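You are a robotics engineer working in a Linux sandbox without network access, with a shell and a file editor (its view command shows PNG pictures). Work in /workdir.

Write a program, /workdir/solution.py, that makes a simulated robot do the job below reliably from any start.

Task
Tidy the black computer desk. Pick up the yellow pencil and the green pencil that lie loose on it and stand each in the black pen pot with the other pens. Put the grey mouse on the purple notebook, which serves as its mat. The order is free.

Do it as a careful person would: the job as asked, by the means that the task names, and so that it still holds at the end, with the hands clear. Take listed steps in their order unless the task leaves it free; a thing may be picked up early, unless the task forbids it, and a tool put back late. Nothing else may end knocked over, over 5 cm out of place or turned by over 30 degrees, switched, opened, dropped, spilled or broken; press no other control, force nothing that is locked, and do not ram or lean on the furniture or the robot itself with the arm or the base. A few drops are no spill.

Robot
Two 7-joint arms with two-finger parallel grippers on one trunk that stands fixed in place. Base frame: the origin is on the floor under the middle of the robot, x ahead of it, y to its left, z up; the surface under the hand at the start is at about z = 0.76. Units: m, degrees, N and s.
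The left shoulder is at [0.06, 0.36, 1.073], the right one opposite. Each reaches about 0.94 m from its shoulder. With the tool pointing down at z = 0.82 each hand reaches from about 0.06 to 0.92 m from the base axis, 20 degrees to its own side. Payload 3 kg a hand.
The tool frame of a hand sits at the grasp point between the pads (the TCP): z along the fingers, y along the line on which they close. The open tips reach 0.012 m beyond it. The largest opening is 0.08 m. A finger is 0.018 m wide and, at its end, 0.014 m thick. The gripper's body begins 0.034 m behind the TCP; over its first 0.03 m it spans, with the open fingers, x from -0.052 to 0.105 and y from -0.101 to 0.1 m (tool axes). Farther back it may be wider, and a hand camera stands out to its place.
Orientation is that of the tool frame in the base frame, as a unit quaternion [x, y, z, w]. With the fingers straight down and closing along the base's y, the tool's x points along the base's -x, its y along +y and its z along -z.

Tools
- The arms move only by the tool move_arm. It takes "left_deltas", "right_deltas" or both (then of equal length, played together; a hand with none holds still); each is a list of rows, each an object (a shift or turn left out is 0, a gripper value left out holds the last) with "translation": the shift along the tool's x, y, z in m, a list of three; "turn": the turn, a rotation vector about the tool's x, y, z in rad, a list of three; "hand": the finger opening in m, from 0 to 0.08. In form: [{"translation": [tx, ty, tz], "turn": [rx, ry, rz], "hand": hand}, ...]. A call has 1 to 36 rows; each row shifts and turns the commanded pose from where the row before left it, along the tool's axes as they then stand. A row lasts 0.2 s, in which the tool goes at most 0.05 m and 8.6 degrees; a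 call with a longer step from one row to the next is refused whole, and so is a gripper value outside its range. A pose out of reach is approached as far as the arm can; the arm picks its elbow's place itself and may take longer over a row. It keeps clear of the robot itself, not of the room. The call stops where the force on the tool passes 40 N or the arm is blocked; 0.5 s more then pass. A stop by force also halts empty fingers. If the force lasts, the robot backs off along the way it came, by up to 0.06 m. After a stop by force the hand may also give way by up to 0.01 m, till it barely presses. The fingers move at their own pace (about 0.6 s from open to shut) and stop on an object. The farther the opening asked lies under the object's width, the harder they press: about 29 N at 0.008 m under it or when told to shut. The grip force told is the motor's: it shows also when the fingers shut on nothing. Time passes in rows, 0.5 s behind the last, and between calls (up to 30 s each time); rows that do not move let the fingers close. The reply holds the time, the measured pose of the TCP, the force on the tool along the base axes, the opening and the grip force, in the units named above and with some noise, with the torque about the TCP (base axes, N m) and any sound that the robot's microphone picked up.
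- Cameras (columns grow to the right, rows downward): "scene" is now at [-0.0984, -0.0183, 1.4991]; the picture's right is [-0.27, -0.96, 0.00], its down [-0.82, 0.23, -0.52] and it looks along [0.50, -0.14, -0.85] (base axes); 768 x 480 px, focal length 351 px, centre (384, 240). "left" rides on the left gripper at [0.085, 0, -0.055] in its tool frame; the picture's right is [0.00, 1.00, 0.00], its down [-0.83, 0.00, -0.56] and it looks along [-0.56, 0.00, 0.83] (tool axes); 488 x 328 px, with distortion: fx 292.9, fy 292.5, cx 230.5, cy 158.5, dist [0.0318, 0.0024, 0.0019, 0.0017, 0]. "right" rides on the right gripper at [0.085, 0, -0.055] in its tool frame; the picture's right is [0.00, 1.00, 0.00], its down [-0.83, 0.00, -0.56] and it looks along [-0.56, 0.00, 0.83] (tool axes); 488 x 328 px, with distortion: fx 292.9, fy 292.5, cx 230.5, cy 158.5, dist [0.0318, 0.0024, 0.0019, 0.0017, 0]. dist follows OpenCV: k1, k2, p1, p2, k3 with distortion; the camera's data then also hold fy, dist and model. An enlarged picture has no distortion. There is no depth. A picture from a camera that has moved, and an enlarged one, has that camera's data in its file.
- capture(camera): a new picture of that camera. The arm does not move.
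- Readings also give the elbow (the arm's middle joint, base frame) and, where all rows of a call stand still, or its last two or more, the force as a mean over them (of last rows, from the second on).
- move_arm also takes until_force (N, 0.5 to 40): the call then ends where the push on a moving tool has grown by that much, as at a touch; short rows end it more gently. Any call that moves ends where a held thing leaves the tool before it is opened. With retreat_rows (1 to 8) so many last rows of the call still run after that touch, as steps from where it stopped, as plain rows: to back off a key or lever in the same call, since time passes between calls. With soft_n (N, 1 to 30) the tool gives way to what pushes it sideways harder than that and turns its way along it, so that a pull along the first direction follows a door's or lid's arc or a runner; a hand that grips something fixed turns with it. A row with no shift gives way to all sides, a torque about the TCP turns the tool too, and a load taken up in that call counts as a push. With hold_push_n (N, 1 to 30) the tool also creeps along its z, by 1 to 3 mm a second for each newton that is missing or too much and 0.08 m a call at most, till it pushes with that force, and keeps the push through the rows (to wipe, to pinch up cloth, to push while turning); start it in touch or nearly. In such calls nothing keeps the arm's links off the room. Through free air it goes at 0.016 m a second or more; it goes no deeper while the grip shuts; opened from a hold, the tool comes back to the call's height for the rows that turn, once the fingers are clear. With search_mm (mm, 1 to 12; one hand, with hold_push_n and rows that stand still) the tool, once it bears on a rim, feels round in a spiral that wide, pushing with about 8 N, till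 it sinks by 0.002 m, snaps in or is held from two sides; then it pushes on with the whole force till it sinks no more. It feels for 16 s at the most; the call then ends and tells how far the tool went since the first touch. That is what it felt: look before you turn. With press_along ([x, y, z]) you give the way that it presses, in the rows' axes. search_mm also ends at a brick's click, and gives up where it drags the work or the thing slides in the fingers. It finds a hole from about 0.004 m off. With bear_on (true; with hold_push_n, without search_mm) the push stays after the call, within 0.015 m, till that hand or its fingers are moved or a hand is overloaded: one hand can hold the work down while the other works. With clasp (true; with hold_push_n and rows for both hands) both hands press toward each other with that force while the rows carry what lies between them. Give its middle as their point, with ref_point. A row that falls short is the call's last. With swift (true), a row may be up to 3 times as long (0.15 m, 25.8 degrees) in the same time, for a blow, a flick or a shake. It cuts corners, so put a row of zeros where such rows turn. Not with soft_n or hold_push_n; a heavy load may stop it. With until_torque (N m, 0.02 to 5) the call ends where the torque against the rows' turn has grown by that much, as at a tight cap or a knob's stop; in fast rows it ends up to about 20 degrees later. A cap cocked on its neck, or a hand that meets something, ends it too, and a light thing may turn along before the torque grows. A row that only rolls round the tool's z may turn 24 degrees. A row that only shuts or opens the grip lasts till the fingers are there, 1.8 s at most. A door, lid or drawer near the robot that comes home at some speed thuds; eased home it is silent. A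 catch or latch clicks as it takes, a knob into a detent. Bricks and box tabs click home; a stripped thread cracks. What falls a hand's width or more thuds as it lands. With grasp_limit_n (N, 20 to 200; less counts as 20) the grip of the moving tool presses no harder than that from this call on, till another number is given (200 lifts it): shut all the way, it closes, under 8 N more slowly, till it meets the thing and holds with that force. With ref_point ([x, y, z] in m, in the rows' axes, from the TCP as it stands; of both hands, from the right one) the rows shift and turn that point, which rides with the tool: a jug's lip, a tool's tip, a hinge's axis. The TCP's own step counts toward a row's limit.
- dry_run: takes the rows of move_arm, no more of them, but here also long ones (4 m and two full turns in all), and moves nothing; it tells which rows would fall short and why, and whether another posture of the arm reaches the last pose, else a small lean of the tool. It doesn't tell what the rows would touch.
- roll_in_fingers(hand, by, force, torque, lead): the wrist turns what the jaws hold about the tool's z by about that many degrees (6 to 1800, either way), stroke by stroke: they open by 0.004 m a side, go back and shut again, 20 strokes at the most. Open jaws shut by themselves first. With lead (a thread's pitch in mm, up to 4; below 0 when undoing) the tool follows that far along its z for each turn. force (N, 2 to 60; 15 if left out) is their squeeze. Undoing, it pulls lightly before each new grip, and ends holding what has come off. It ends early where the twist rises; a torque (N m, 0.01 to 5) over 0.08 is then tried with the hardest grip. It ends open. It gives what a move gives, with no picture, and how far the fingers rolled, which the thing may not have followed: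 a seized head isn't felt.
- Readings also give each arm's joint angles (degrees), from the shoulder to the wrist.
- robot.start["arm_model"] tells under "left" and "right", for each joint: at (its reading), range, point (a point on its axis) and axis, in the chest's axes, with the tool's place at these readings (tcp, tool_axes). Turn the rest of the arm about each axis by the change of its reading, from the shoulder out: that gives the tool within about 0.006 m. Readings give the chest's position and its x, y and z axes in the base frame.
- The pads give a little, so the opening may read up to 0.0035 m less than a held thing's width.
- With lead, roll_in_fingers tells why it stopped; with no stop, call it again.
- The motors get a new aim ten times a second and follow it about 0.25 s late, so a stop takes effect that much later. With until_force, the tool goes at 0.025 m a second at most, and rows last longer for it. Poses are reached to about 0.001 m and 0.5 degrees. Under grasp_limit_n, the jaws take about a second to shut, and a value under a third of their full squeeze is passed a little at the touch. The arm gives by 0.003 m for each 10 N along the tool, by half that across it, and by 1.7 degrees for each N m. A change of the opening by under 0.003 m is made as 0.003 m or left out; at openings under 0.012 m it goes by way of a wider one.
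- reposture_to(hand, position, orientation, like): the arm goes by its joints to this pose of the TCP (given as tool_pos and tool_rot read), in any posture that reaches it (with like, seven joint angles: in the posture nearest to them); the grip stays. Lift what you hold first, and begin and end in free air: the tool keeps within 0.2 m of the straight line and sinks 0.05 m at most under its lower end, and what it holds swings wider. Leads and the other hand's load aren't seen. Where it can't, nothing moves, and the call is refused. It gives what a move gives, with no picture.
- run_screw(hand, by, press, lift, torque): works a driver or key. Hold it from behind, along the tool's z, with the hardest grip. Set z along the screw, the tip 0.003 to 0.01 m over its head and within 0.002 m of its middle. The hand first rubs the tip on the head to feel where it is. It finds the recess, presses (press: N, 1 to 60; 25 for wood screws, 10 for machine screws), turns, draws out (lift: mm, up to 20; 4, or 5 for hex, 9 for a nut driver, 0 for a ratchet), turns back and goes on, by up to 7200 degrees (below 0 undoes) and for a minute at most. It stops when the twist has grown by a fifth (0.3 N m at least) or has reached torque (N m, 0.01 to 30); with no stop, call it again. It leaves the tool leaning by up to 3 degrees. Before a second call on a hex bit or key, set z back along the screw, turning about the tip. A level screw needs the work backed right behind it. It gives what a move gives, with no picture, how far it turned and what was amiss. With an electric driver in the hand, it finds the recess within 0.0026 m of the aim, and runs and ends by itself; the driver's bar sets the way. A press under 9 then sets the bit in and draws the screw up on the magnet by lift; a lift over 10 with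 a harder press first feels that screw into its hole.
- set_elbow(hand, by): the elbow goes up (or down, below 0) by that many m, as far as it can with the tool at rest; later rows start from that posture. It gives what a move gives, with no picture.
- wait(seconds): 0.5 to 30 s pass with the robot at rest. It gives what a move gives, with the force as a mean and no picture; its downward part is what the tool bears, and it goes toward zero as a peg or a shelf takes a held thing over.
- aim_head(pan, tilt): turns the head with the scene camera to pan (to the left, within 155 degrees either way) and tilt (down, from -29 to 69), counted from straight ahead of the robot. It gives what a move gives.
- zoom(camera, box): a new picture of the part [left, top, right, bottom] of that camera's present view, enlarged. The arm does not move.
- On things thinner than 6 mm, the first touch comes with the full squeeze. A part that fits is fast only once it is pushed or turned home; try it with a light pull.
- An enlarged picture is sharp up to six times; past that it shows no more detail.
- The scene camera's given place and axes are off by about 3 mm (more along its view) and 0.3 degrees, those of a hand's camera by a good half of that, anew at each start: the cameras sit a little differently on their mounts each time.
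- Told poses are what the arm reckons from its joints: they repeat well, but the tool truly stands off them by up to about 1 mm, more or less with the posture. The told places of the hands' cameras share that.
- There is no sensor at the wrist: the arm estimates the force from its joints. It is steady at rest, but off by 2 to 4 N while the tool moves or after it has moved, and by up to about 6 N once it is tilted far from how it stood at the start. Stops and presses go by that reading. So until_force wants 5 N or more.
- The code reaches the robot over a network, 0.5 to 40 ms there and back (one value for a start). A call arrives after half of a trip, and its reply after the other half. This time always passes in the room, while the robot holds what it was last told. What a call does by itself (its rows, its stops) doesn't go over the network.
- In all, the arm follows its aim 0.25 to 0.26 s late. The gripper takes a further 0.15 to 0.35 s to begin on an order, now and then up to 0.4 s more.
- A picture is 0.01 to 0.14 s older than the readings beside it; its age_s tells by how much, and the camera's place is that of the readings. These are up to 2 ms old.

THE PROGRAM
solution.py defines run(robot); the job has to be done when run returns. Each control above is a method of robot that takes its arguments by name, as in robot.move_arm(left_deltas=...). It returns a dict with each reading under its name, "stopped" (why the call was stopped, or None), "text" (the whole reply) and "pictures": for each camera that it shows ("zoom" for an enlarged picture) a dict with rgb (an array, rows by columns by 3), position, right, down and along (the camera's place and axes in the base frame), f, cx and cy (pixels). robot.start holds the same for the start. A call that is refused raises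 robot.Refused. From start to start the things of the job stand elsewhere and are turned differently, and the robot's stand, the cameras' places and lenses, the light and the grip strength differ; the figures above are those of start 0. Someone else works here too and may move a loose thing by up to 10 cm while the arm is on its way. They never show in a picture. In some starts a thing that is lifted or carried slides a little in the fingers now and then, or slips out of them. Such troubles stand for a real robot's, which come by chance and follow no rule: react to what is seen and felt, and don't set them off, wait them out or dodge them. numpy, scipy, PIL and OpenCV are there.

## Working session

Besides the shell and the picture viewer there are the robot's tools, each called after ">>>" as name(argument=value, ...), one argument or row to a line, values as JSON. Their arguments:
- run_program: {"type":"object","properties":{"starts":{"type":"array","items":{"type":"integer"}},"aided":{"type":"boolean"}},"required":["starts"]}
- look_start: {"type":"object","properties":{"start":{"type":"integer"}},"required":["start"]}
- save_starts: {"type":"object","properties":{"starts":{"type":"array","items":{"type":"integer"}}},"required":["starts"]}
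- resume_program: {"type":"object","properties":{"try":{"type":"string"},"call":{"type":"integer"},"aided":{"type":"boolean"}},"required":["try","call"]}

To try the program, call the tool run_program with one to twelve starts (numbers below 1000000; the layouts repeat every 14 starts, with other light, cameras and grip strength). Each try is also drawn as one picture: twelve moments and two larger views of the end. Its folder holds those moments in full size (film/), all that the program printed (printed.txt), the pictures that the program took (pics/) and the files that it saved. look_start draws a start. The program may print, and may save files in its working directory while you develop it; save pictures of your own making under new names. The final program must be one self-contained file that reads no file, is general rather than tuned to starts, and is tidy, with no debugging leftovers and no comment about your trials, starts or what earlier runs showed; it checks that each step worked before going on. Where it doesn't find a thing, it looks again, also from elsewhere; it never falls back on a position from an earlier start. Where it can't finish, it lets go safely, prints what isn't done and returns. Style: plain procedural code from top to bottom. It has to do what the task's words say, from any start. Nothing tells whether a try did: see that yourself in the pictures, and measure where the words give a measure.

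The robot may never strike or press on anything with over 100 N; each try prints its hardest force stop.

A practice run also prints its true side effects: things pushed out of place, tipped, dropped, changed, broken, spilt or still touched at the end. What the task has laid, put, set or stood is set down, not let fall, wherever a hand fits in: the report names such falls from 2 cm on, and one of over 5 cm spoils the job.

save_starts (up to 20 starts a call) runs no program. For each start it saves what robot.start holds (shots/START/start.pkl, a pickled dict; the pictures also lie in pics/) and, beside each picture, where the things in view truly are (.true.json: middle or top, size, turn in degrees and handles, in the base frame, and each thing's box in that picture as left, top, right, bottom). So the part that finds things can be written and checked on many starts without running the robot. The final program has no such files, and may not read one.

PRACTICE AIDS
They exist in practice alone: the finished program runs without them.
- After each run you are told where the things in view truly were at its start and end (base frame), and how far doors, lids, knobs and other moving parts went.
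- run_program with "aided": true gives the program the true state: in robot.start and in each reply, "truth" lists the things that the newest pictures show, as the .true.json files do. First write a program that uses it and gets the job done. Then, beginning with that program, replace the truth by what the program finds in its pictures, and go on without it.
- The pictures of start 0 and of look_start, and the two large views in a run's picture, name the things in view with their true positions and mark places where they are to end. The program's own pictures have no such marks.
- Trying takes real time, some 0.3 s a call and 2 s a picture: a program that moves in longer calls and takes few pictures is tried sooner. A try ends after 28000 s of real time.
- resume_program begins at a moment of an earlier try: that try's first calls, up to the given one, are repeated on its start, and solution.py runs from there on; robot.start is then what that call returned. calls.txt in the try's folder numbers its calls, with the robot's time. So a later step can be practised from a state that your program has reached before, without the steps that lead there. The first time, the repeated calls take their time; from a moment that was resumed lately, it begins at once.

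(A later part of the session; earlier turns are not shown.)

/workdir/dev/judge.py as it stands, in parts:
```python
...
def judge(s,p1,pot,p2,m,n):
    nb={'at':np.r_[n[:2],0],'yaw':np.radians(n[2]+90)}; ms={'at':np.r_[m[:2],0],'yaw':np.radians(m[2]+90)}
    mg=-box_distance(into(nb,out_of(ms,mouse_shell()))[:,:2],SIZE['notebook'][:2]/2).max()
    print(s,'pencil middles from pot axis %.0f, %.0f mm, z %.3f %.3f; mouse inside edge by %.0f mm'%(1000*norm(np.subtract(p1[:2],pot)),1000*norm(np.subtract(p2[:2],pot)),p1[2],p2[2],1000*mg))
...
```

```bash
cd /workdir; wc -l solution.py; diff solution.py v/final_049.py; ls runs | tail -5; cat dev/judge.py
```

```text
1970 solution.py
390c390
<         rate += 40 * heights.mean(1) + 60 * np.maximum(off_desk, 0) + 400 * np.maximum(off_desk - 0.055, 0)
---
>         rate += 40 * heights.mean(1) + 60 * np.maximum(off_desk, 0)
050_start143
050_start144
050_start145
050_start146
050_start147
# judge.py : end states -> margins
import sys,numpy as np
from off import *
G=load(['p0_head.py','dbg.py','p1_kin.py','p2_move.py','p3_see.py','p4_find.py']); globals().update(G)
def judge(s,p1,pot,p2,m,n):
    nb={'at':np.r_[n[:2],0],'yaw':np.radians(n[2]+90)}; ms={'at':np.r_[m[:2],0],'yaw':np.radians(m[2]+90)}
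    mg=-box_distance(into(nb,out_of(ms,mouse_shell()))[:,:2],SIZE['notebook'][:2]/2).max()
    print(s,'pencil middles from pot axis %.0f, %.0f mm, z %.3f %.3f; mouse inside edge by %.0f mm'%(1000*norm(np.subtract(p1[:2],pot)),1000*norm(np.subtract(p2[:2],pot)),p1[2],p2[2],1000*mg))
if __name__=='__main__':
  for r in [(123,(.586,-.064,.835),(.594,-.078),(.606,-.05,.848),(.738,.174,152),(.735,.178,-28)),
(124,(.659,-.119,.836),(.663,-.102),(.638,-.102,.842),(.747,.175,-67),(.749,.172,95)),
(126,(.554,-.333,.834),(.559,-.318),(.568,-.298,.838),(.746,.087,102),(.747,.091,-97)),
(127,(.544,-.122,.849),(.56,-.094),(.56,-.062,.849),(.644,.169,-169),(.699,.194,-68)),
(128,(.516,-.05,.835),(.529,-.043),(.523,-.063,.839),(.617,.225,71),(.618,.228,-130)),
(129,(.587,-.079,.839),(.61,-.074),(.612,-.096,.838),(.781,.287,-84),(.783,.289,-124)),
(130,(.486,-.118,.838),(.507,-.109),(.492,-.1,.835),(.604,.181,-93),(.59,.142,-16)),
(131,(.446,-.689,.836),(.462,-.684),(.454,-.664,.838),(.699,-.689,155),(.698,-.689,34)),
(132,(.535,-.208,.849),(.559,-.228),(.567,-.245,.837),(.762,.197,174),(.757,.2,-46)),
(133,(.551,-.201,.835),(.56,-.188),(.561,-.22,.849),(.631,.071,59),(.65,.071,-100)),
(134,(.54,-.209,.849),(.56,-.186),(.553,-.159,.845),(.689,.176,-103),(.691,.176,-164))]: judge(*r)
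```

>>> run_program(
  starts=[148,149,150,151,152,153,154,155,156,157,158,159],
  aided=false,
)

```text
start 148: the program ran to its end; ended at 366 s after 249 calls; force stops 0; side effects: none; picture: runs/051_start148/film.png
truly, at the start (base frame, m): pencil middle [0.32, -0.101, 0.764], turned -96.0 degrees; pen pot middle [0.56, -0.186, 0.809], turned 180.0 degrees; pencil middle [0.525, 0.209, 0.764], turned 77.0 degrees; computer mouse middle [0.409, -0.475, 0.779], turned 35.0 degrees; notebook middle [0.691, 0.176, 0.766], turned -164.0 degrees; pen middle [0.532, -0.185, 0.835], turned 1.0 degrees; pen middle [0.573, -0.211, 0.835], turned 116.0 degrees; pen middle [0.544, -0.162, 0.835], turned -61.0 degrees; marker pen middle [0.576, -0.188, 0.831], turned -74.0 degrees; keyboard middle [0.43, -0.126, 0.773], turned -90.0 degrees
truly, at the end (base frame, m): pencil middle [0.55, -0.215, 0.849], turned 63.0 degrees; pen pot middle [0.56, -0.186, 0.809], turned 180.0 degrees; pencil middle [0.558, -0.155, 0.849], turned -66.0 degrees; computer mouse middle [0.687, 0.174, 0.792], turned -104.0 degrees; notebook middle [0.691, 0.176, 0.766], turned -164.0 degrees
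All done.

start 149: the program ran to its end; ended at 328 s after 222 calls; force stops 0; side effects: none; picture: runs/051_start149/film.png
truly, at the start (base frame, m): pencil middle [0.361, -0.263, 0.764], turned 90.0 degrees; pen pot middle [0.61, -0.152, 0.809], turned 180.0 degrees; pencil middle [0.641, 0.272, 0.764], turned 163.0 degrees; computer mouse middle [0.61, -0.445, 0.779], turned 133.0 degrees; notebook middle [0.698, 0.042, 0.766], turned 106.0 degrees; pen middle [0.582, -0.151, 0.835], turned 1.0 degrees; pen middle [0.623, -0.177, 0.835], turned 116.0 degrees; pen middle [0.594, -0.128, 0.835], turned -61.0 degrees; marker pen middle [0.626, -0.154, 0.831], turned -74.0 degrees; keyboard middle [0.48, -0.092, 0.773], turned -90.0 degrees
truly, at the end (base frame, m): pencil middle [0.586, -0.163, 0.843], turned -17.0 degrees; pen pot middle [0.61, -0.152, 0.809], turned 180.0 degrees; pencil middle [0.609, -0.123, 0.846], turned -67.0 degrees; computer mouse middle [0.671, 0.058, 0.792], turned 68.0 degrees; notebook middle [0.698, 0.042, 0.766], turned 106.0 degrees
All done.

start 150: the program ran to its end; ended at 691 s after 418 calls; force stops 0; side effects: none; picture: runs/051_start150/film.png
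truly, at the start (base frame, m): pencil middle [0.375, -0.2, 0.764], turned -90.0 degrees; pen pot middle [0.609, -0.28, 0.809], turned -16.0 degrees; pencil middle [0.538, 0.197, 0.764], turned 23.0 degrees; computer mouse middle [0.634, -0.479, 0.779], turned 116.0 degrees; notebook middle [0.812, 0.098, 0.766], turned 90.0 degrees; pen middle [0.617, -0.307, 0.835], turned 104.0 degrees; pen middle [0.603, -0.253, 0.835], turned -80.0 degrees; pen middle [0.636, -0.288, 0.835], turned 166.0 degrees; marker pen middle [0.594, -0.273, 0.831], turned 91.0 degrees; keyboard middle [0.48, -0.15, 0.773], turned -90.0 degrees
truly, at the end (base frame, m): pencil middle [0.597, -0.289, 0.835], turned 30.0 degrees; pen pot middle [0.609, -0.28, 0.809], turned -16.0 degrees; pencil middle [0.6, -0.311, 0.849], turned 101.0 degrees; computer mouse middle [0.807, 0.113, 0.792], turned -73.0 degrees; notebook middle [0.809, 0.106, 0.766], turned 90.0 degrees
All done.

start 151: the program ran to its end; ended at 345 s after 235 calls; force stops 0; side effects: none; picture: runs/051_start151/film.png
truly, at the start (base frame, m): pencil middle [0.325, -0.207, 0.764], turned -90.0 degrees; pen pot middle [0.594, -0.078, 0.809], turned -143.0 degrees; pencil middle [0.539, 0.155, 0.764], turned -91.0 degrees; computer mouse middle [0.589, -0.462, 0.779], turned 88.0 degrees; notebook middle [0.68, 0.195, 0.766], turned -26.0 degrees; pen middle [0.567, -0.068, 0.835], turned -23.0 degrees; marker pen middle [0.608, -0.07, 0.831], turned -36.0 degrees; pen middle [0.62, -0.09, 0.835], turned 153.0 degrees; pen middle [0.571, -0.094, 0.835], turned 39.0 degrees; keyboard middle [0.43, -0.157, 0.773], turned -90.0 degrees
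truly, at the end (base frame, m): pencil middle [0.577, -0.09, 0.837], turned -7.0 degrees; pen pot middle [0.594, -0.079, 0.809], turned -143.0 degrees; pencil middle [0.593, -0.053, 0.843], turned -104.0 degrees; computer mouse middle [0.683, 0.191, 0.792], turned 93.0 degrees; notebook middle [0.68, 0.195, 0.766], turned -26.0 degrees
All done.

start 152: the program ran to its end; ended at 380 s after 263 calls; force stops 0; side effects: none; picture: runs/051_start152/film.png
truly, at the start (base frame, m): pencil middle [0.373, -0.062, 0.764], turned -82.0 degrees; pen pot middle [0.663, -0.102, 0.809], turned 160.0 degrees; pencil middle [0.47, 0.237, 0.764], turned 180.0 degrees; computer mouse middle [0.43, -0.532, 0.779], turned 170.0 degrees; notebook middle [0.75, 0.162, 0.766], turned 95.0 degrees; pen middle [0.667, -0.13, 0.835], turned 96.0 degrees; pen middle [0.637, -0.092, 0.835], turned -18.0 degrees; marker pen middle [0.678, -0.11, 0.831], turned -94.0 degrees; pen middle [0.657, -0.074, 0.835], turned -80.0 degrees; keyboard middle [0.48, -0.023, 0.773], turned -90.0 degrees
truly, at the end (base frame, m): pencil middle [0.662, -0.117, 0.835], turned 76.0 degrees; pen pot middle [0.663, -0.102, 0.809], turned 160.0 degrees; pencil middle [0.666, -0.079, 0.838], turned -48.0 degrees; computer mouse middle [0.753, 0.164, 0.792], turned -85.0 degrees; notebook middle [0.75, 0.162, 0.766], turned 95.0 degrees
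All done.

start 153: the program ran to its end; ended at 387 s after 295 calls; force stops 0; side effects: none; picture: runs/051_start153/film.png
truly, at the start (base frame, m): pencil middle [0.323, 0.846, 0.764], turned 130.0 degrees
truly, at the end (base frame, m): pencil middle [-0.028, 1.072, 0.835], turned -38.0 degrees; pen pot middle [-0.016, 1.063, 0.809], turned 45.0 degrees; pencil middle [-0.034, 1.088, 0.848], turned 162.0 degrees; notebook middle [-0.007, 0.834, 0.766], turned 118.0 degrees
Not done: the mouse does not lie flat on the notebook.

start 154: the program ran to its end; ended at 399 s after 256 calls; force stops 0; side effects: none; picture: runs/051_start154/film.png
truly, at the start (base frame, m): pencil middle [0.339, 0.008, 0.764], turned 87.0 degrees; pen pot middle [0.559, -0.318, 0.809], turned 8.0 degrees; pencil middle [0.575, 0.171, 0.764], turned -78.0 degrees; computer mouse middle [0.406, -0.498, 0.779], turned -103.0 degrees; notebook middle [0.747, 0.091, 0.766], turned -97.0 degrees; pen middle [0.542, -0.296, 0.835], turned -48.0 degrees; marker pen middle [0.545, -0.313, 0.832], turned -114.0 degrees; pen middle [0.549, -0.327, 0.824], turned -22.0 degrees; pen middle [0.557, -0.298, 0.83], turned -41.0 degrees; keyboard middle [0.43, -0.056, 0.773], turned -90.0 degrees
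truly, at the end (base frame, m): pencil middle [0.563, -0.299, 0.836], turned -65.0 degrees; pen pot middle [0.559, -0.318, 0.809], turned 8.0 degrees; pencil middle [0.555, -0.333, 0.835], turned 81.0 degrees; computer mouse middle [0.745, 0.088, 0.792], turned 104.0 degrees; notebook middle [0.747, 0.091, 0.766], turned -97.0 degrees
All done.

start 155: the program ran to its end; ended at 392 s after 269 calls; force stops 0; side effects: none; picture: runs/051_start155/film.png
truly, at the start (base frame, m): pencil middle [0.325, -0.084, 0.764], turned -90.0 degrees; pen pot middle [0.56, -0.094, 0.809], turned 180.0 degrees; pencil middle [0.365, 0.263, 0.764], turned 177.0 degrees; computer mouse middle [0.555, -0.41, 0.779], turned 115.0 degrees; notebook middle [0.699, 0.194, 0.766], turned -68.0 degrees; pen middle [0.573, -0.119, 0.835], turned 116.0 degrees; pen middle [0.532, -0.093, 0.835], turned 2.0 degrees; marker pen middle [0.577, -0.096, 0.831], turned -73.0 degrees; pen middle [0.545, -0.07, 0.835], turned -60.0 degrees; keyboard middle [0.43, -0.034, 0.773], turned -90.0 degrees
truly, at the end (base frame, m): pencil middle [0.54, -0.117, 0.849], turned 40.0 degrees; pen pot middle [0.56, -0.094, 0.809], turned -180.0 degrees; pencil middle [0.555, -0.066, 0.845], turned -49.0 degrees; computer mouse middle [0.65, 0.183, 0.792], turned -167.0 degrees; notebook middle [0.699, 0.194, 0.766], turned -68.0 degrees
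All done.

start 156: the program ran to its end; ended at 314 s after 206 calls; force stops 0; side effects: none; picture: runs/051_start156/film.png
truly, at the start (base frame, m): pencil middle [0.275, -0.127, 0.764], turned -90.0 degrees; pen pot middle [0.529, -0.043, 0.809], turned -17.0 degrees; pencil middle [0.35, 0.273, 0.764], turned 67.0 degrees; computer mouse middle [0.367, -0.388, 0.779], turned -12.0 degrees; notebook middle [0.618, 0.228, 0.766], turned -130.0 degrees; pen middle [0.523, -0.016, 0.835], turned -81.0 degrees; pen middle [0.556, -0.052, 0.835], turned 165.0 degrees; marker pen middle [0.514, -0.036, 0.831], turned 90.0 degrees; pen middle [0.537, -0.071, 0.835], turned 103.0 degrees
truly, at the end (base frame, m): pencil middle [0.507, -0.065, 0.849], turned 30.0 degrees; pen pot middle [0.529, -0.043, 0.809], turned -17.0 degrees; pencil middle [0.535, -0.026, 0.836], turned -76.0 degrees; computer mouse middle [0.616, 0.225, 0.792], turned 71.0 degrees; notebook middle [0.618, 0.228, 0.766], turned -130.0 degrees
All done.

start 157: the program ran to its end; ended at 304 s after 198 calls; force stops 0; side effects: none; picture: runs/051_start157/film.png
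truly, at the start (base frame, m): pencil middle [0.372, 0.056, 0.764], turned 83.0 degrees; pen pot middle [0.61, -0.074, 0.809], turned 76.0 degrees; pencil middle [0.544, 0.39, 0.764], turned 5.0 degrees; computer mouse middle [0.458, -0.315, 0.779], turned -164.0 degrees; notebook middle [0.783, 0.289, 0.766], turned -124.0 degrees; pen middle [0.601, -0.076, 0.823], turned 61.0 degrees; pen middle [0.61, -0.083, 0.823], turned 150.0 degrees; pen middle [0.608, -0.063, 0.823], turned -16.0 degrees; marker pen middle [0.627, -0.079, 0.83], turned -155.0 degrees; keyboard middle [0.48, 0.073, 0.773], turned -90.0 degrees
truly, at the end (base frame, m): pencil middle [0.616, -0.043, 0.849], turned -71.0 degrees; pen pot middle [0.61, -0.074, 0.809], turned 76.0 degrees; pencil middle [0.579, -0.066, 0.85], turned 179.0 degrees; computer mouse middle [0.781, 0.286, 0.792], turned -104.0 degrees; notebook middle [0.783, 0.289, 0.766], turned -124.0 degrees
All done.

start 158: the program ran to its end; ended at 337 s after 238 calls; force stops 0; side effects: none; picture: runs/051_start158/film.png
truly, at the start (base frame, m): pencil middle [0.275, -0.073, 0.764], turned -99.0 degrees; pen pot middle [0.506, -0.109, 0.809], turned 101.0 degrees; pencil middle [0.432, 0.353, 0.764], turned 70.0 degrees; computer mouse middle [0.447, -0.31, 0.779], turned -116.0 degrees; notebook middle [0.59, 0.142, 0.766], turned -16.0 degrees; pen middle [0.484, -0.127, 0.835], turned 37.0 degrees; marker pen middle [0.507, -0.126, 0.831], turned -153.0 degrees; pen middle [0.527, -0.09, 0.835], turned -139.0 degrees; pen middle [0.502, -0.081, 0.835], turned -77.0 degrees; keyboard middle [0.38, -0.004, 0.773], turned -90.0 degrees
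truly, at the end (base frame, m): pencil middle [0.479, -0.12, 0.848], turned -134.0 degrees; pen pot middle [0.507, -0.109, 0.809], turned 101.0 degrees; pencil middle [0.492, -0.107, 0.835], turned -4.0 degrees; computer mouse middle [0.604, 0.182, 0.792], turned -94.0 degrees; notebook middle [0.59, 0.142, 0.766], turned -16.0 degrees
All done.

start 159: the program ran to its end; ended at 331 s after 230 calls; force stops 1, the hardest at 40 N; side effects: none; picture: runs/051_start159/film.png
truly, at the start (base frame, m): pencil middle [0.344, -0.479, 0.764], turned 55.0 degrees; pen pot middle [0.462, -0.684, 0.809], turned 135.0 degrees; pencil middle [0.68, -0.416, 0.764], turned -29.0 degrees; notebook middle [0.698, -0.689, 0.766], turned 34.0 degrees; pen middle [0.468, -0.656, 0.835], turned -105.0 degrees; pen middle [0.443, -0.663, 0.835], turned -43.0 degrees; pen middle [0.454, -0.711, 0.835], turned 71.0 degrees; marker pen middle [0.472, -0.697, 0.831], turned -118.0 degrees; keyboard middle [0.412, -0.549, 0.773], turned -135.0 degrees
truly, at the end (base frame, m): pencil middle [0.434, -0.672, 0.848], turned 123.0 degrees; pen pot middle [0.462, -0.684, 0.809], turned 135.0 degrees; pencil middle [0.45, -0.694, 0.835], turned 47.0 degrees; computer mouse middle [0.691, -0.646, 0.792], turned 175.0 degrees; notebook middle [0.698, -0.689, 0.766], turned 34.0 degrees
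All done.
```

```bash
cd /workdir/dev; cat > j051.py <<'E'
from judge import *
for r in [(148,(.55,-.215,.849),(.56,-.186),(.558,-.155,.849),(.687,.174,-104),(.691,.176,-164)),
(149,(.586,-.163,.843),(.61,-.152),(.609,-.123,.846),(.671,.058,68),(.698,.042,106)),
(150,(.597,-.289,.835),(.609,-.28),(.6,-.311,.849),(.807,.113,-73),(.809,.106,90)),
(151,(.577,-.09,.837),(.594,-.079),(.593,-.053,.843),(.683,.191,93),(.68,.195,-26)),
(152,(.662,-.117,.835),(.663,-.102),(.666,-.079,.838),(.753,.164,-85),(.75,.162,95)),
(154,(.563,-.299,.836),(.559,-.318),(.555,-.333,.835),(.745,.088,104),(.747,.091,-97)),
(155,(.54,-.117,.849),(.56,-.094),(.555,-.066,.845),(.65,.183,-167),(.699,.194,-68)),
(156,(.507,-.065,.849),(.529,-.043),(.535,-.026,.836),(.616,.225,71),(.618,.228,-130)),
(157,(.616,-.043,.849),(.61,-.074),(.579,-.066,.85),(.781,.286,-104),(.783,.289,-124)),
(158,(.479,-.12,.848),(.507,-.109),(.492,-.107,.835),(.604,.182,-94),(.59,.142,-16)),
(159,(.434,-.672,.848),(.462,-.684),(.45,-.694,.835),(.691,-.646,175),(.698,-.689,34))]: judge(*r)
E
python3 j051.py; cd ..; for d in runs/051_*; do echo $d waits $(grep -c wait $d/calls.txt) $(cat $d/printed.txt | tr '\n' ' '); done; ls runs/051_start159; head -5 runs/051_start159/calls.txt
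```

```text
runs/051_start148 waits 0 All done.
runs/051_start149 waits 0 All done.
runs/051_start150 waits 3 All done.
runs/051_start151 waits 0 All done.
runs/051_start152 waits 0 All done.
runs/051_start153 waits 0 Not done: the mouse does not lie flat on the notebook.
runs/051_start154 waits 0 All done.
runs/051_start155 waits 0 All done.
runs/051_start156 waits 0 All done.
runs/051_start157 waits 0 All done.
runs/051_start158 waits 0 All done.
runs/051_start159 waits 0 All done.
calls.txt
film
film.png
pics
printed.txt
solution.py
1 1.6 s move_arm
2 2.7 s move_arm
3 2.7 s capture
4 5.3 s reposture_to
5 6.5 s reposture_to
Traceback (most recent call last):
  File "/workdir/dev/j051.py", line 1, in <module>
    from judge import *
  File "/workdir/dev/judge.py", line 4, in <module>
    G=load(['p0_head.py','dbg.py','p1_kin.py','p2_move.py','p3_see.py','p4_find.py']); globals().update(G)
  File "/workdir/dev/off.py", line 4, in load
    exec(compile(''.join(open('dev/'+p).read() for p in parts),'sol','exec'),G); return G
                 ~~~~~~~^^^^^^^^^^^^^^^^^^^^^^^^^^^^^^^^^^^^^^
  File "/workdir/dev/off.py", line 4, in <genexpr>
    exec(compile(''.join(open('dev/'+p).read() for p in parts),'sol','exec'),G); return G
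                         ~~~~^^^^^^^^^^
FileNotFoundError: [Errno 2] No such file or directory: 'dev/p0_head.py'
```

View /workdir/runs/051_start159/film.png

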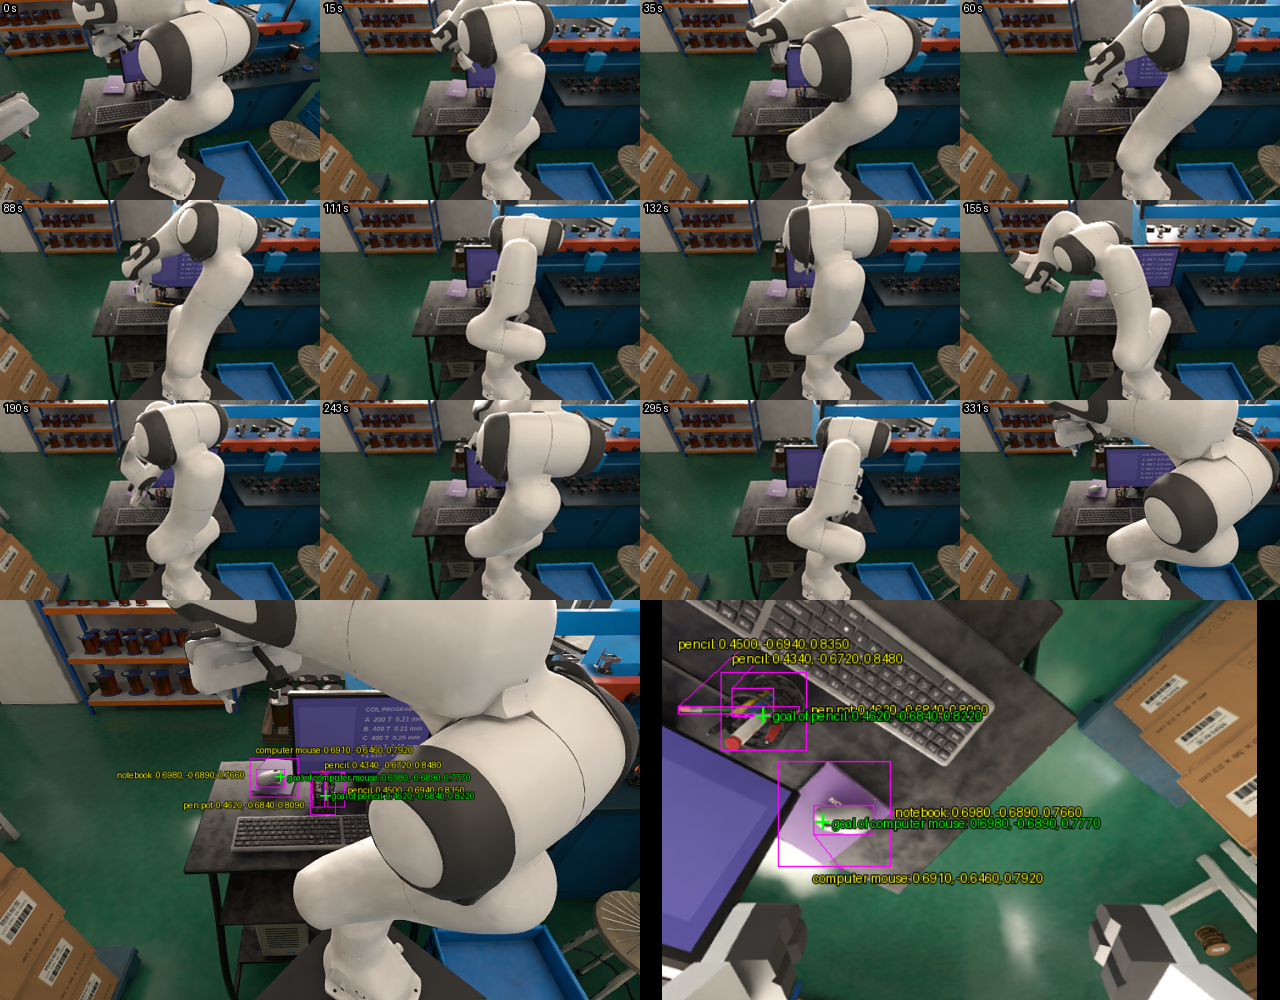

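View /workdir/runs/051_start150/film.png

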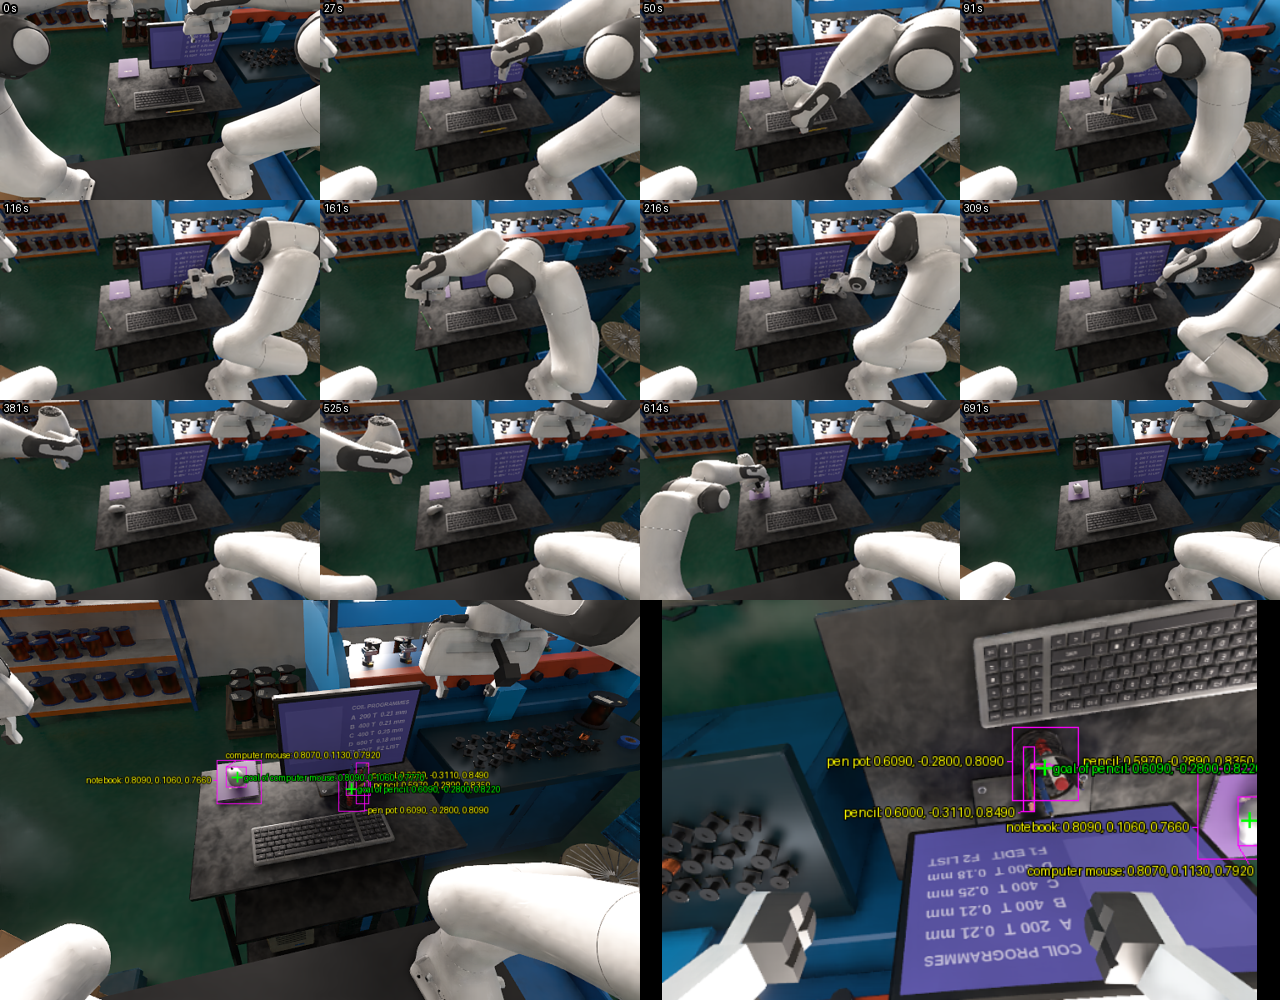

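```bash
cd /workdir; python3 dev/j051.py; echo; grep -n -B6 -A6 wait runs/051_start150/calls.txt | head -80; echo; grep -v -E 'move_arm$|capture$|reposture_to$|zoom$|aim_head$' runs/051_start159/calls.txt | head; ls runs/051_start159/pics | wc -l; ls runs/051_start159/pics | tr '\n' ' '
```

```text
148 pencil middles from pot axis 31, 31 mm, z 0.849 0.849; mouse inside edge by 20 mm
149 pencil middles from pot axis 26, 29 mm, z 0.843 0.846; mouse inside edge by 9 mm
150 pencil middles from pot axis 15, 32 mm, z 0.835 0.849; mouse inside edge by 35 mm
151 pencil middles from pot axis 20, 26 mm, z 0.837 0.843; mouse inside edge by 19 mm
152 pencil middles from pot axis 15, 23 mm, z 0.835 0.838; mouse inside edge by 44 mm
154 pencil middles from pot axis 19, 16 mm, z 0.836 0.835; mouse inside edge by 37 mm
155 pencil middles from pot axis 30, 28 mm, z 0.849 0.845; mouse inside edge by 13 mm
156 pencil middles from pot axis 31, 18 mm, z 0.849 0.836; mouse inside edge by 36 mm
157 pencil middles from pot axis 32, 32 mm, z 0.849 0.850; mouse inside edge by 34 mm
158 pencil middles from pot axis 30, 15 mm, z 0.848 0.835; mouse inside edge by 19 mm
159 pencil middles from pot axis 30, 16 mm, z 0.848 0.835; mouse inside edge by 12 mm

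261-261 393.5 s move_arm
262-262 395.5 s move_arm
263-263 397.0 s move_arm
264-264 401.6 s reposture_to
265-265 402.5 s reposture_to
266-266 403.7 s reposture_to
267:267 405.7 s wait
268-268 408.3 s reposture_to
269-269 410.1 s reposture_to
270-270 415.7 s move_arm
271-271 418.2 s reposture_to
272-272 419.8 s reposture_to
273-273 419.8 s capture
--
305-305 487.9 s move_arm
306-306 489.4 s move_arm
307-307 490.9 s move_arm
308-308 496.9 s reposture_to
309-309 497.8 s reposture_to
310-310 499.1 s reposture_to
311:311 501.1 s wait
312-312 503.1 s reposture_to
313-313 504.9 s reposture_to
314-314 521.0 s reposture_to
315-315 522.7 s reposture_to
316-316 523.9 s reposture_to
317-317 525.0 s reposture_to
--
333-333 549.4 s reposture_to
334-334 550.3 s reposture_to
335-335 551.2 s reposture_to
336-336 552.2 s reposture_to
337-337 553.1 s reposture_to
338-338 554.2 s reposture_to
339:339 556.2 s wait
340-340 557.7 s reposture_to
341-341 559.0 s reposture_to
342-342 560.8 s reposture_to
343-343 562.6 s reposture_to
344-344 563.8 s reposture_to
345-345 564.9 s reposture_to

84
000_left.json 000_left.png 000_right.json 000_right.png 000_scene.json 000_scene.png 003_scene.json 003_scene.png 007_scene.json 007_scene.png 008_zoom.json 008_zoom.png 009_zoom.json 009_zoom.png 012_right.json 012_right.png 014_right.json 014_right.png 016_right.json 016_right.png 026_right.json 026_right.png 028_right.json 028_right.png 033_zoom.json 033_zoom.png 035_zoom.json 035_zoom.png 039_zoom.json 039_zoom.png 046_zoom.json 046_zoom.png 053_right.json 053_right.png 058_right.json 058_right.png 086_zoom.json 086_zoom.png 087_zoom.json 087_zoom.png 088_zoom.json 088_zoom.png 092_zoom.json 092_zoom.png 104_zoom.json 104_zoom.png 107_zoom.json 107_zoom.png 110_zoom.json 110_zoom.png 117_zoom.json 117_zoom.png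 129_right.json 129_right.png 133_right.json 133_right.png 161_zoom.json 161_zoom.png 162_zoom.json 162_zoom.png 163_zoom.json 163_zoom.png 168_zoom.json 168_zoom.png 181_zoom.json 181_zoom.png 183_zoom.json 183_zoom.png 187_zoom.json 187_zoom.png 193_zoom.json 193_zoom.png 209_right.json 209_right.png 219_right.json 219_right.png 222_right.json 222_right.png 248_right.json 248_right.png 249_zoom.json 249_zoom.png 255_right.json 255_right.png 
```

View /workdir/runs/051_start153/film.png

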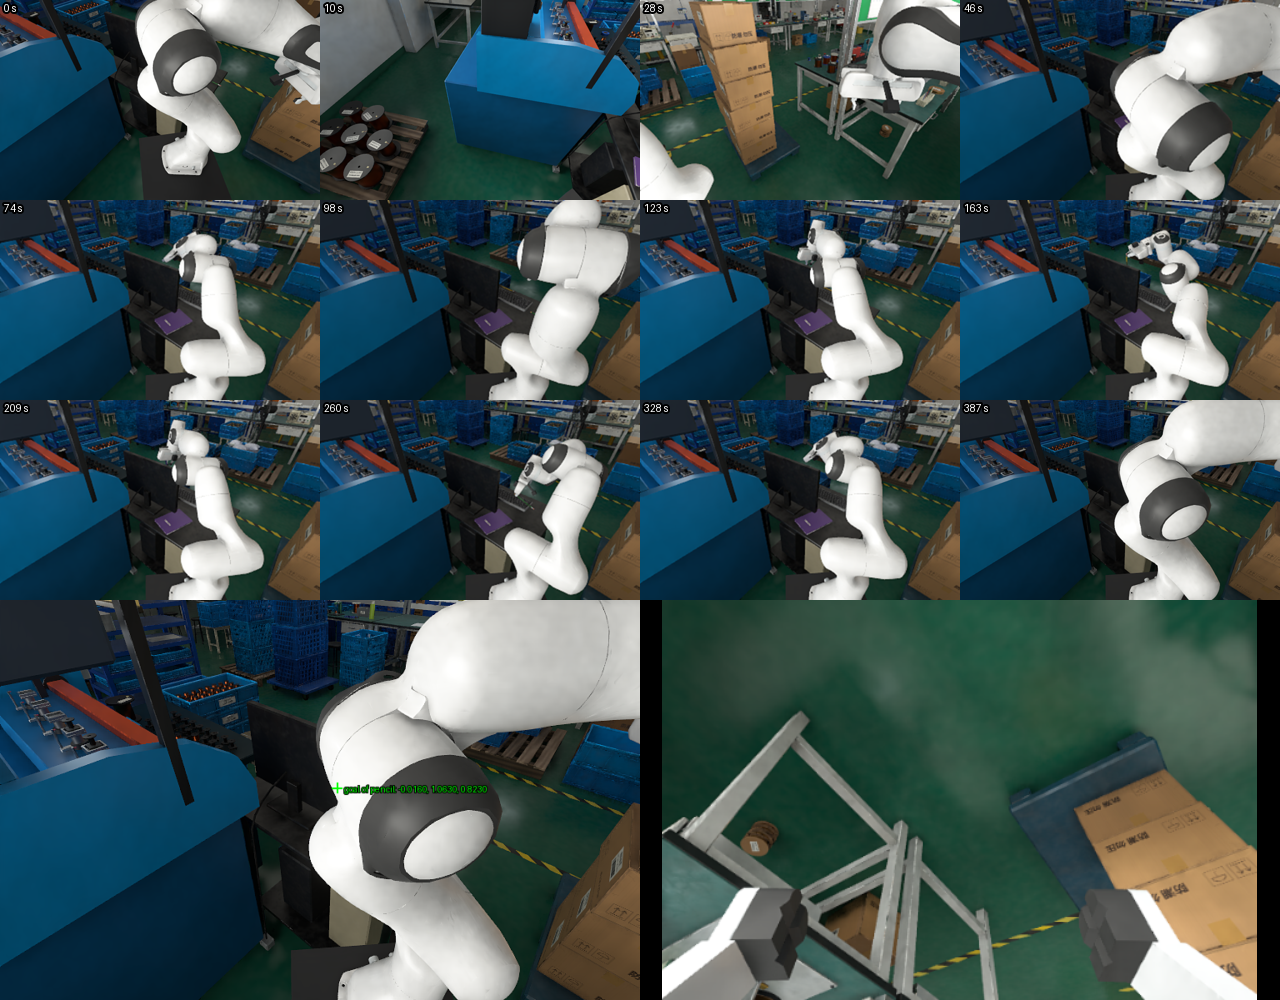

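```bash
cd /workdir; cp solution.py v/final_051.py; mkdir -p v/dev_051 && cp dev/p*.py v/dev_051/; cat dev/build.sh; dev/build.sh; wc -l solution.py; cat dev/dbg.py | head -80; cat dev/ev.sh
```

```text
#!/bin/bash
# build.sh [final] : assemble solution.py
cd /workdir/dev
if [ "$1" = final ]; then
  cat p0_head.py p1_kin.py p2_move.py p3_see.py p4_find.py p4b_pot.py p5_look.py p6_survey.py p6b_carry.py p7_pencil.py p8_mouse.py p9_run.py | grep -v '#DBG' > ../solution.py
else
  cat p0_head.py dbg.py p1_kin.py p2_move.py p3_see.py p4_find.py p4b_pot.py p5_look.py p6_survey.py p6b_carry.py p7_pencil.py p8_mouse.py p9_run.py ${1:-dbg_run.py} > ../solution.py
fi
python3 -m py_compile ../solution.py && wc -l ../solution.py
2047 ../solution.py
2047 solution.py
import pickle, time
KEPT=[]; TAG=['']; LOG=[]
def log(*a):
    LOG.append(' '.join(['[%.0f]'%now.get('time',0)]+[str(x) for x in a]))
def keep(camera,picture):
    KEPT.append({'tag':TAG[0],'camera':camera,'pic':{k:(v if k!='rgb' else cv2.imencode('.png',v)[1]) for k,v in picture.items()},'truth':now.get('truth'),'now':{k:v for k,v in now.items() if k not in('scene','truth','text','arm_model')},'world':pickle.loads(pickle.dumps({k:{a:b for a,b in v.items() if a not in('views',)} for k,v in world.items()}))})
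    log('pic',len(KEPT)-1,camera,TAG[0])
def dump():
    pickle.dump(KEPT,open('kept.pkl','wb')); open('log.txt','w').write('\n'.join(LOG)+'\n')
DBGV={}; TRUE={}
def truths(n):
    for t in now.get('truth',[]): TRUE[t['name'],t.get('id',0) if t['name'] not in('pen','pencil') else tuple(t['box'] if 0 else [0])]=t
    return [t for t in now.get('truth',[]) if t['name'] in n]
def seen(name,f):
    if not f: return log('seen',name,None)
    c=f['ends'].mean(0) if 'ends' in f else f['at']
    tn={'pot':('pen pot',),'mouse':('computer mouse',),'notebook':('notebook',),'keyboard':('keyboard',),'white':('marker pen',)}.get(name,('pencil',) if name in PENCILS else ('pen',))
    T=truths(tn); s=''
    if T:
        t=min(T,key=lambda t:norm(c-t['centre'])); y=f['yaw']-np.pi/2 if 'yaw' in f else yaw_of(f['ends'][1]-f['ends'][0]) if 'ends' in f else 0
        s='err %s yaw %.0f tilt %s'%(((c-t['centre'])*1000).round().astype(int)[:3 if 'ends' in f else 2],(np.degrees(y)-t['yaw']+180)%360-180,t.get('tilt'))
    log('seen',name,c.round(3),round(f.get('score',0),2),s)
def inhand(load):
    T=truths(('pencil',) if load['name'] in PENCILS else ('computer mouse',)); p,R=tool(load['side'])
    if not T: return log('inhand ?',now[load['side']+'_width'])
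    t=min(T,key=lambda t:norm(p-t['centre'])); c=(np.array(t['centre'])-p)@R
    log('inhand',load['name'],'true',(c*1000).round(1),'model',(load['points'].mean(0)*1000).round(1),'w',now[load['side']+'_width'],'tilt',t.get('tilt'),'z',t.get('foot_top_z'))
def in_view(picture, points, border=0):
    pixels = project(picture, points)
    return np.all((pixels >= border) & (pixels <= np.array(picture["rgb"].shape[1::-1]) - 1 - border), -1)


#!/bin/bash
# ev.sh dirs : only the notable events
for d in "$@"; do echo "## $d"; grep '=== try\|follow off\|refused\|lost\|missed\|None$\|Traceback\|Error\|raised\|STOP\|lowered st\|down st\|nudge' $d/log.txt | grep -v '^.[0-9]\] seen\|follow off.*held thing\|down None\|notebook fit' | sed 's/np.float64//g; s/pencil//; s/stopped (\(.\)[a-z]* hand): the/\1/' | cut -c1-${W:-80} | awk '{t=$1; $1=""; if($0==p){n++} else {if(n)printf " x%d",n+1; n=0; printf "%s%s%s",(/===/?"\n":" "),t,$0} p=$0} END{print ""}'; done
```

>>> run_program(
  starts=[159,150],
  aided=true,
)

```text
start 159: the program ran to its end; ended at 330 s after 230 calls; force stops 0; side effects: none; picture: runs/052_start159/film.png
truly, at the start (base frame, m): pencil middle [0.344, -0.479, 0.764], turned 55.0 degrees; pen pot middle [0.462, -0.684, 0.809], turned 135.0 degrees; pencil middle [0.68, -0.416, 0.764], turned -29.0 degrees; notebook middle [0.698, -0.689, 0.766], turned 34.0 degrees; pen middle [0.468, -0.656, 0.835], turned -105.0 degrees; pen middle [0.443, -0.663, 0.835], turned -43.0 degrees; pen middle [0.454, -0.711, 0.835], turned 71.0 degrees; marker pen middle [0.472, -0.697, 0.831], turned -118.0 degrees; keyboard middle [0.412, -0.549, 0.773], turned -135.0 degrees
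truly, at the end (base frame, m): pencil middle [0.431, -0.693, 0.849], turned -172.0 degrees; pen pot middle [0.462, -0.684, 0.809], turned 135.0 degrees; pencil middle [0.431, -0.682, 0.849], turned -5.0 degrees; computer mouse middle [0.714, -0.678, 0.792], turned 174.0 degrees; notebook middle [0.698, -0.689, 0.766], turned 34.0 degrees
All done.

start 150: the program ran to its end; ended at 537 s after 332 calls; force stops 0; side effects: none; picture: runs/052_start150/film.png
truly, at the start (base frame, m): pencil middle [0.375, -0.2, 0.764], turned -90.0 degrees; pen pot middle [0.609, -0.28, 0.809], turned -16.0 degrees; pencil middle [0.538, 0.197, 0.764], turned 23.0 degrees; computer mouse middle [0.634, -0.479, 0.779], turned 116.0 degrees; notebook middle [0.812, 0.098, 0.766], turned 90.0 degrees; pen middle [0.617, -0.307, 0.835], turned 104.0 degrees; pen middle [0.603, -0.253, 0.835], turned -80.0 degrees; pen middle [0.636, -0.288, 0.835], turned 166.0 degrees; marker pen middle [0.594, -0.273, 0.831], turned 91.0 degrees; keyboard middle [0.48, -0.15, 0.773], turned -90.0 degrees
truly, at the end (base frame, m): pencil middle [0.588, -0.303, 0.849], turned 29.0 degrees; pen pot middle [0.609, -0.28, 0.809], turned -16.0 degrees; pencil middle [0.605, -0.257, 0.84], turned -47.0 degrees; computer mouse middle [0.814, 0.106, 0.792], turned -110.0 degrees; notebook middle [0.813, 0.101, 0.766], turned 90.0 degrees
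All done.
```

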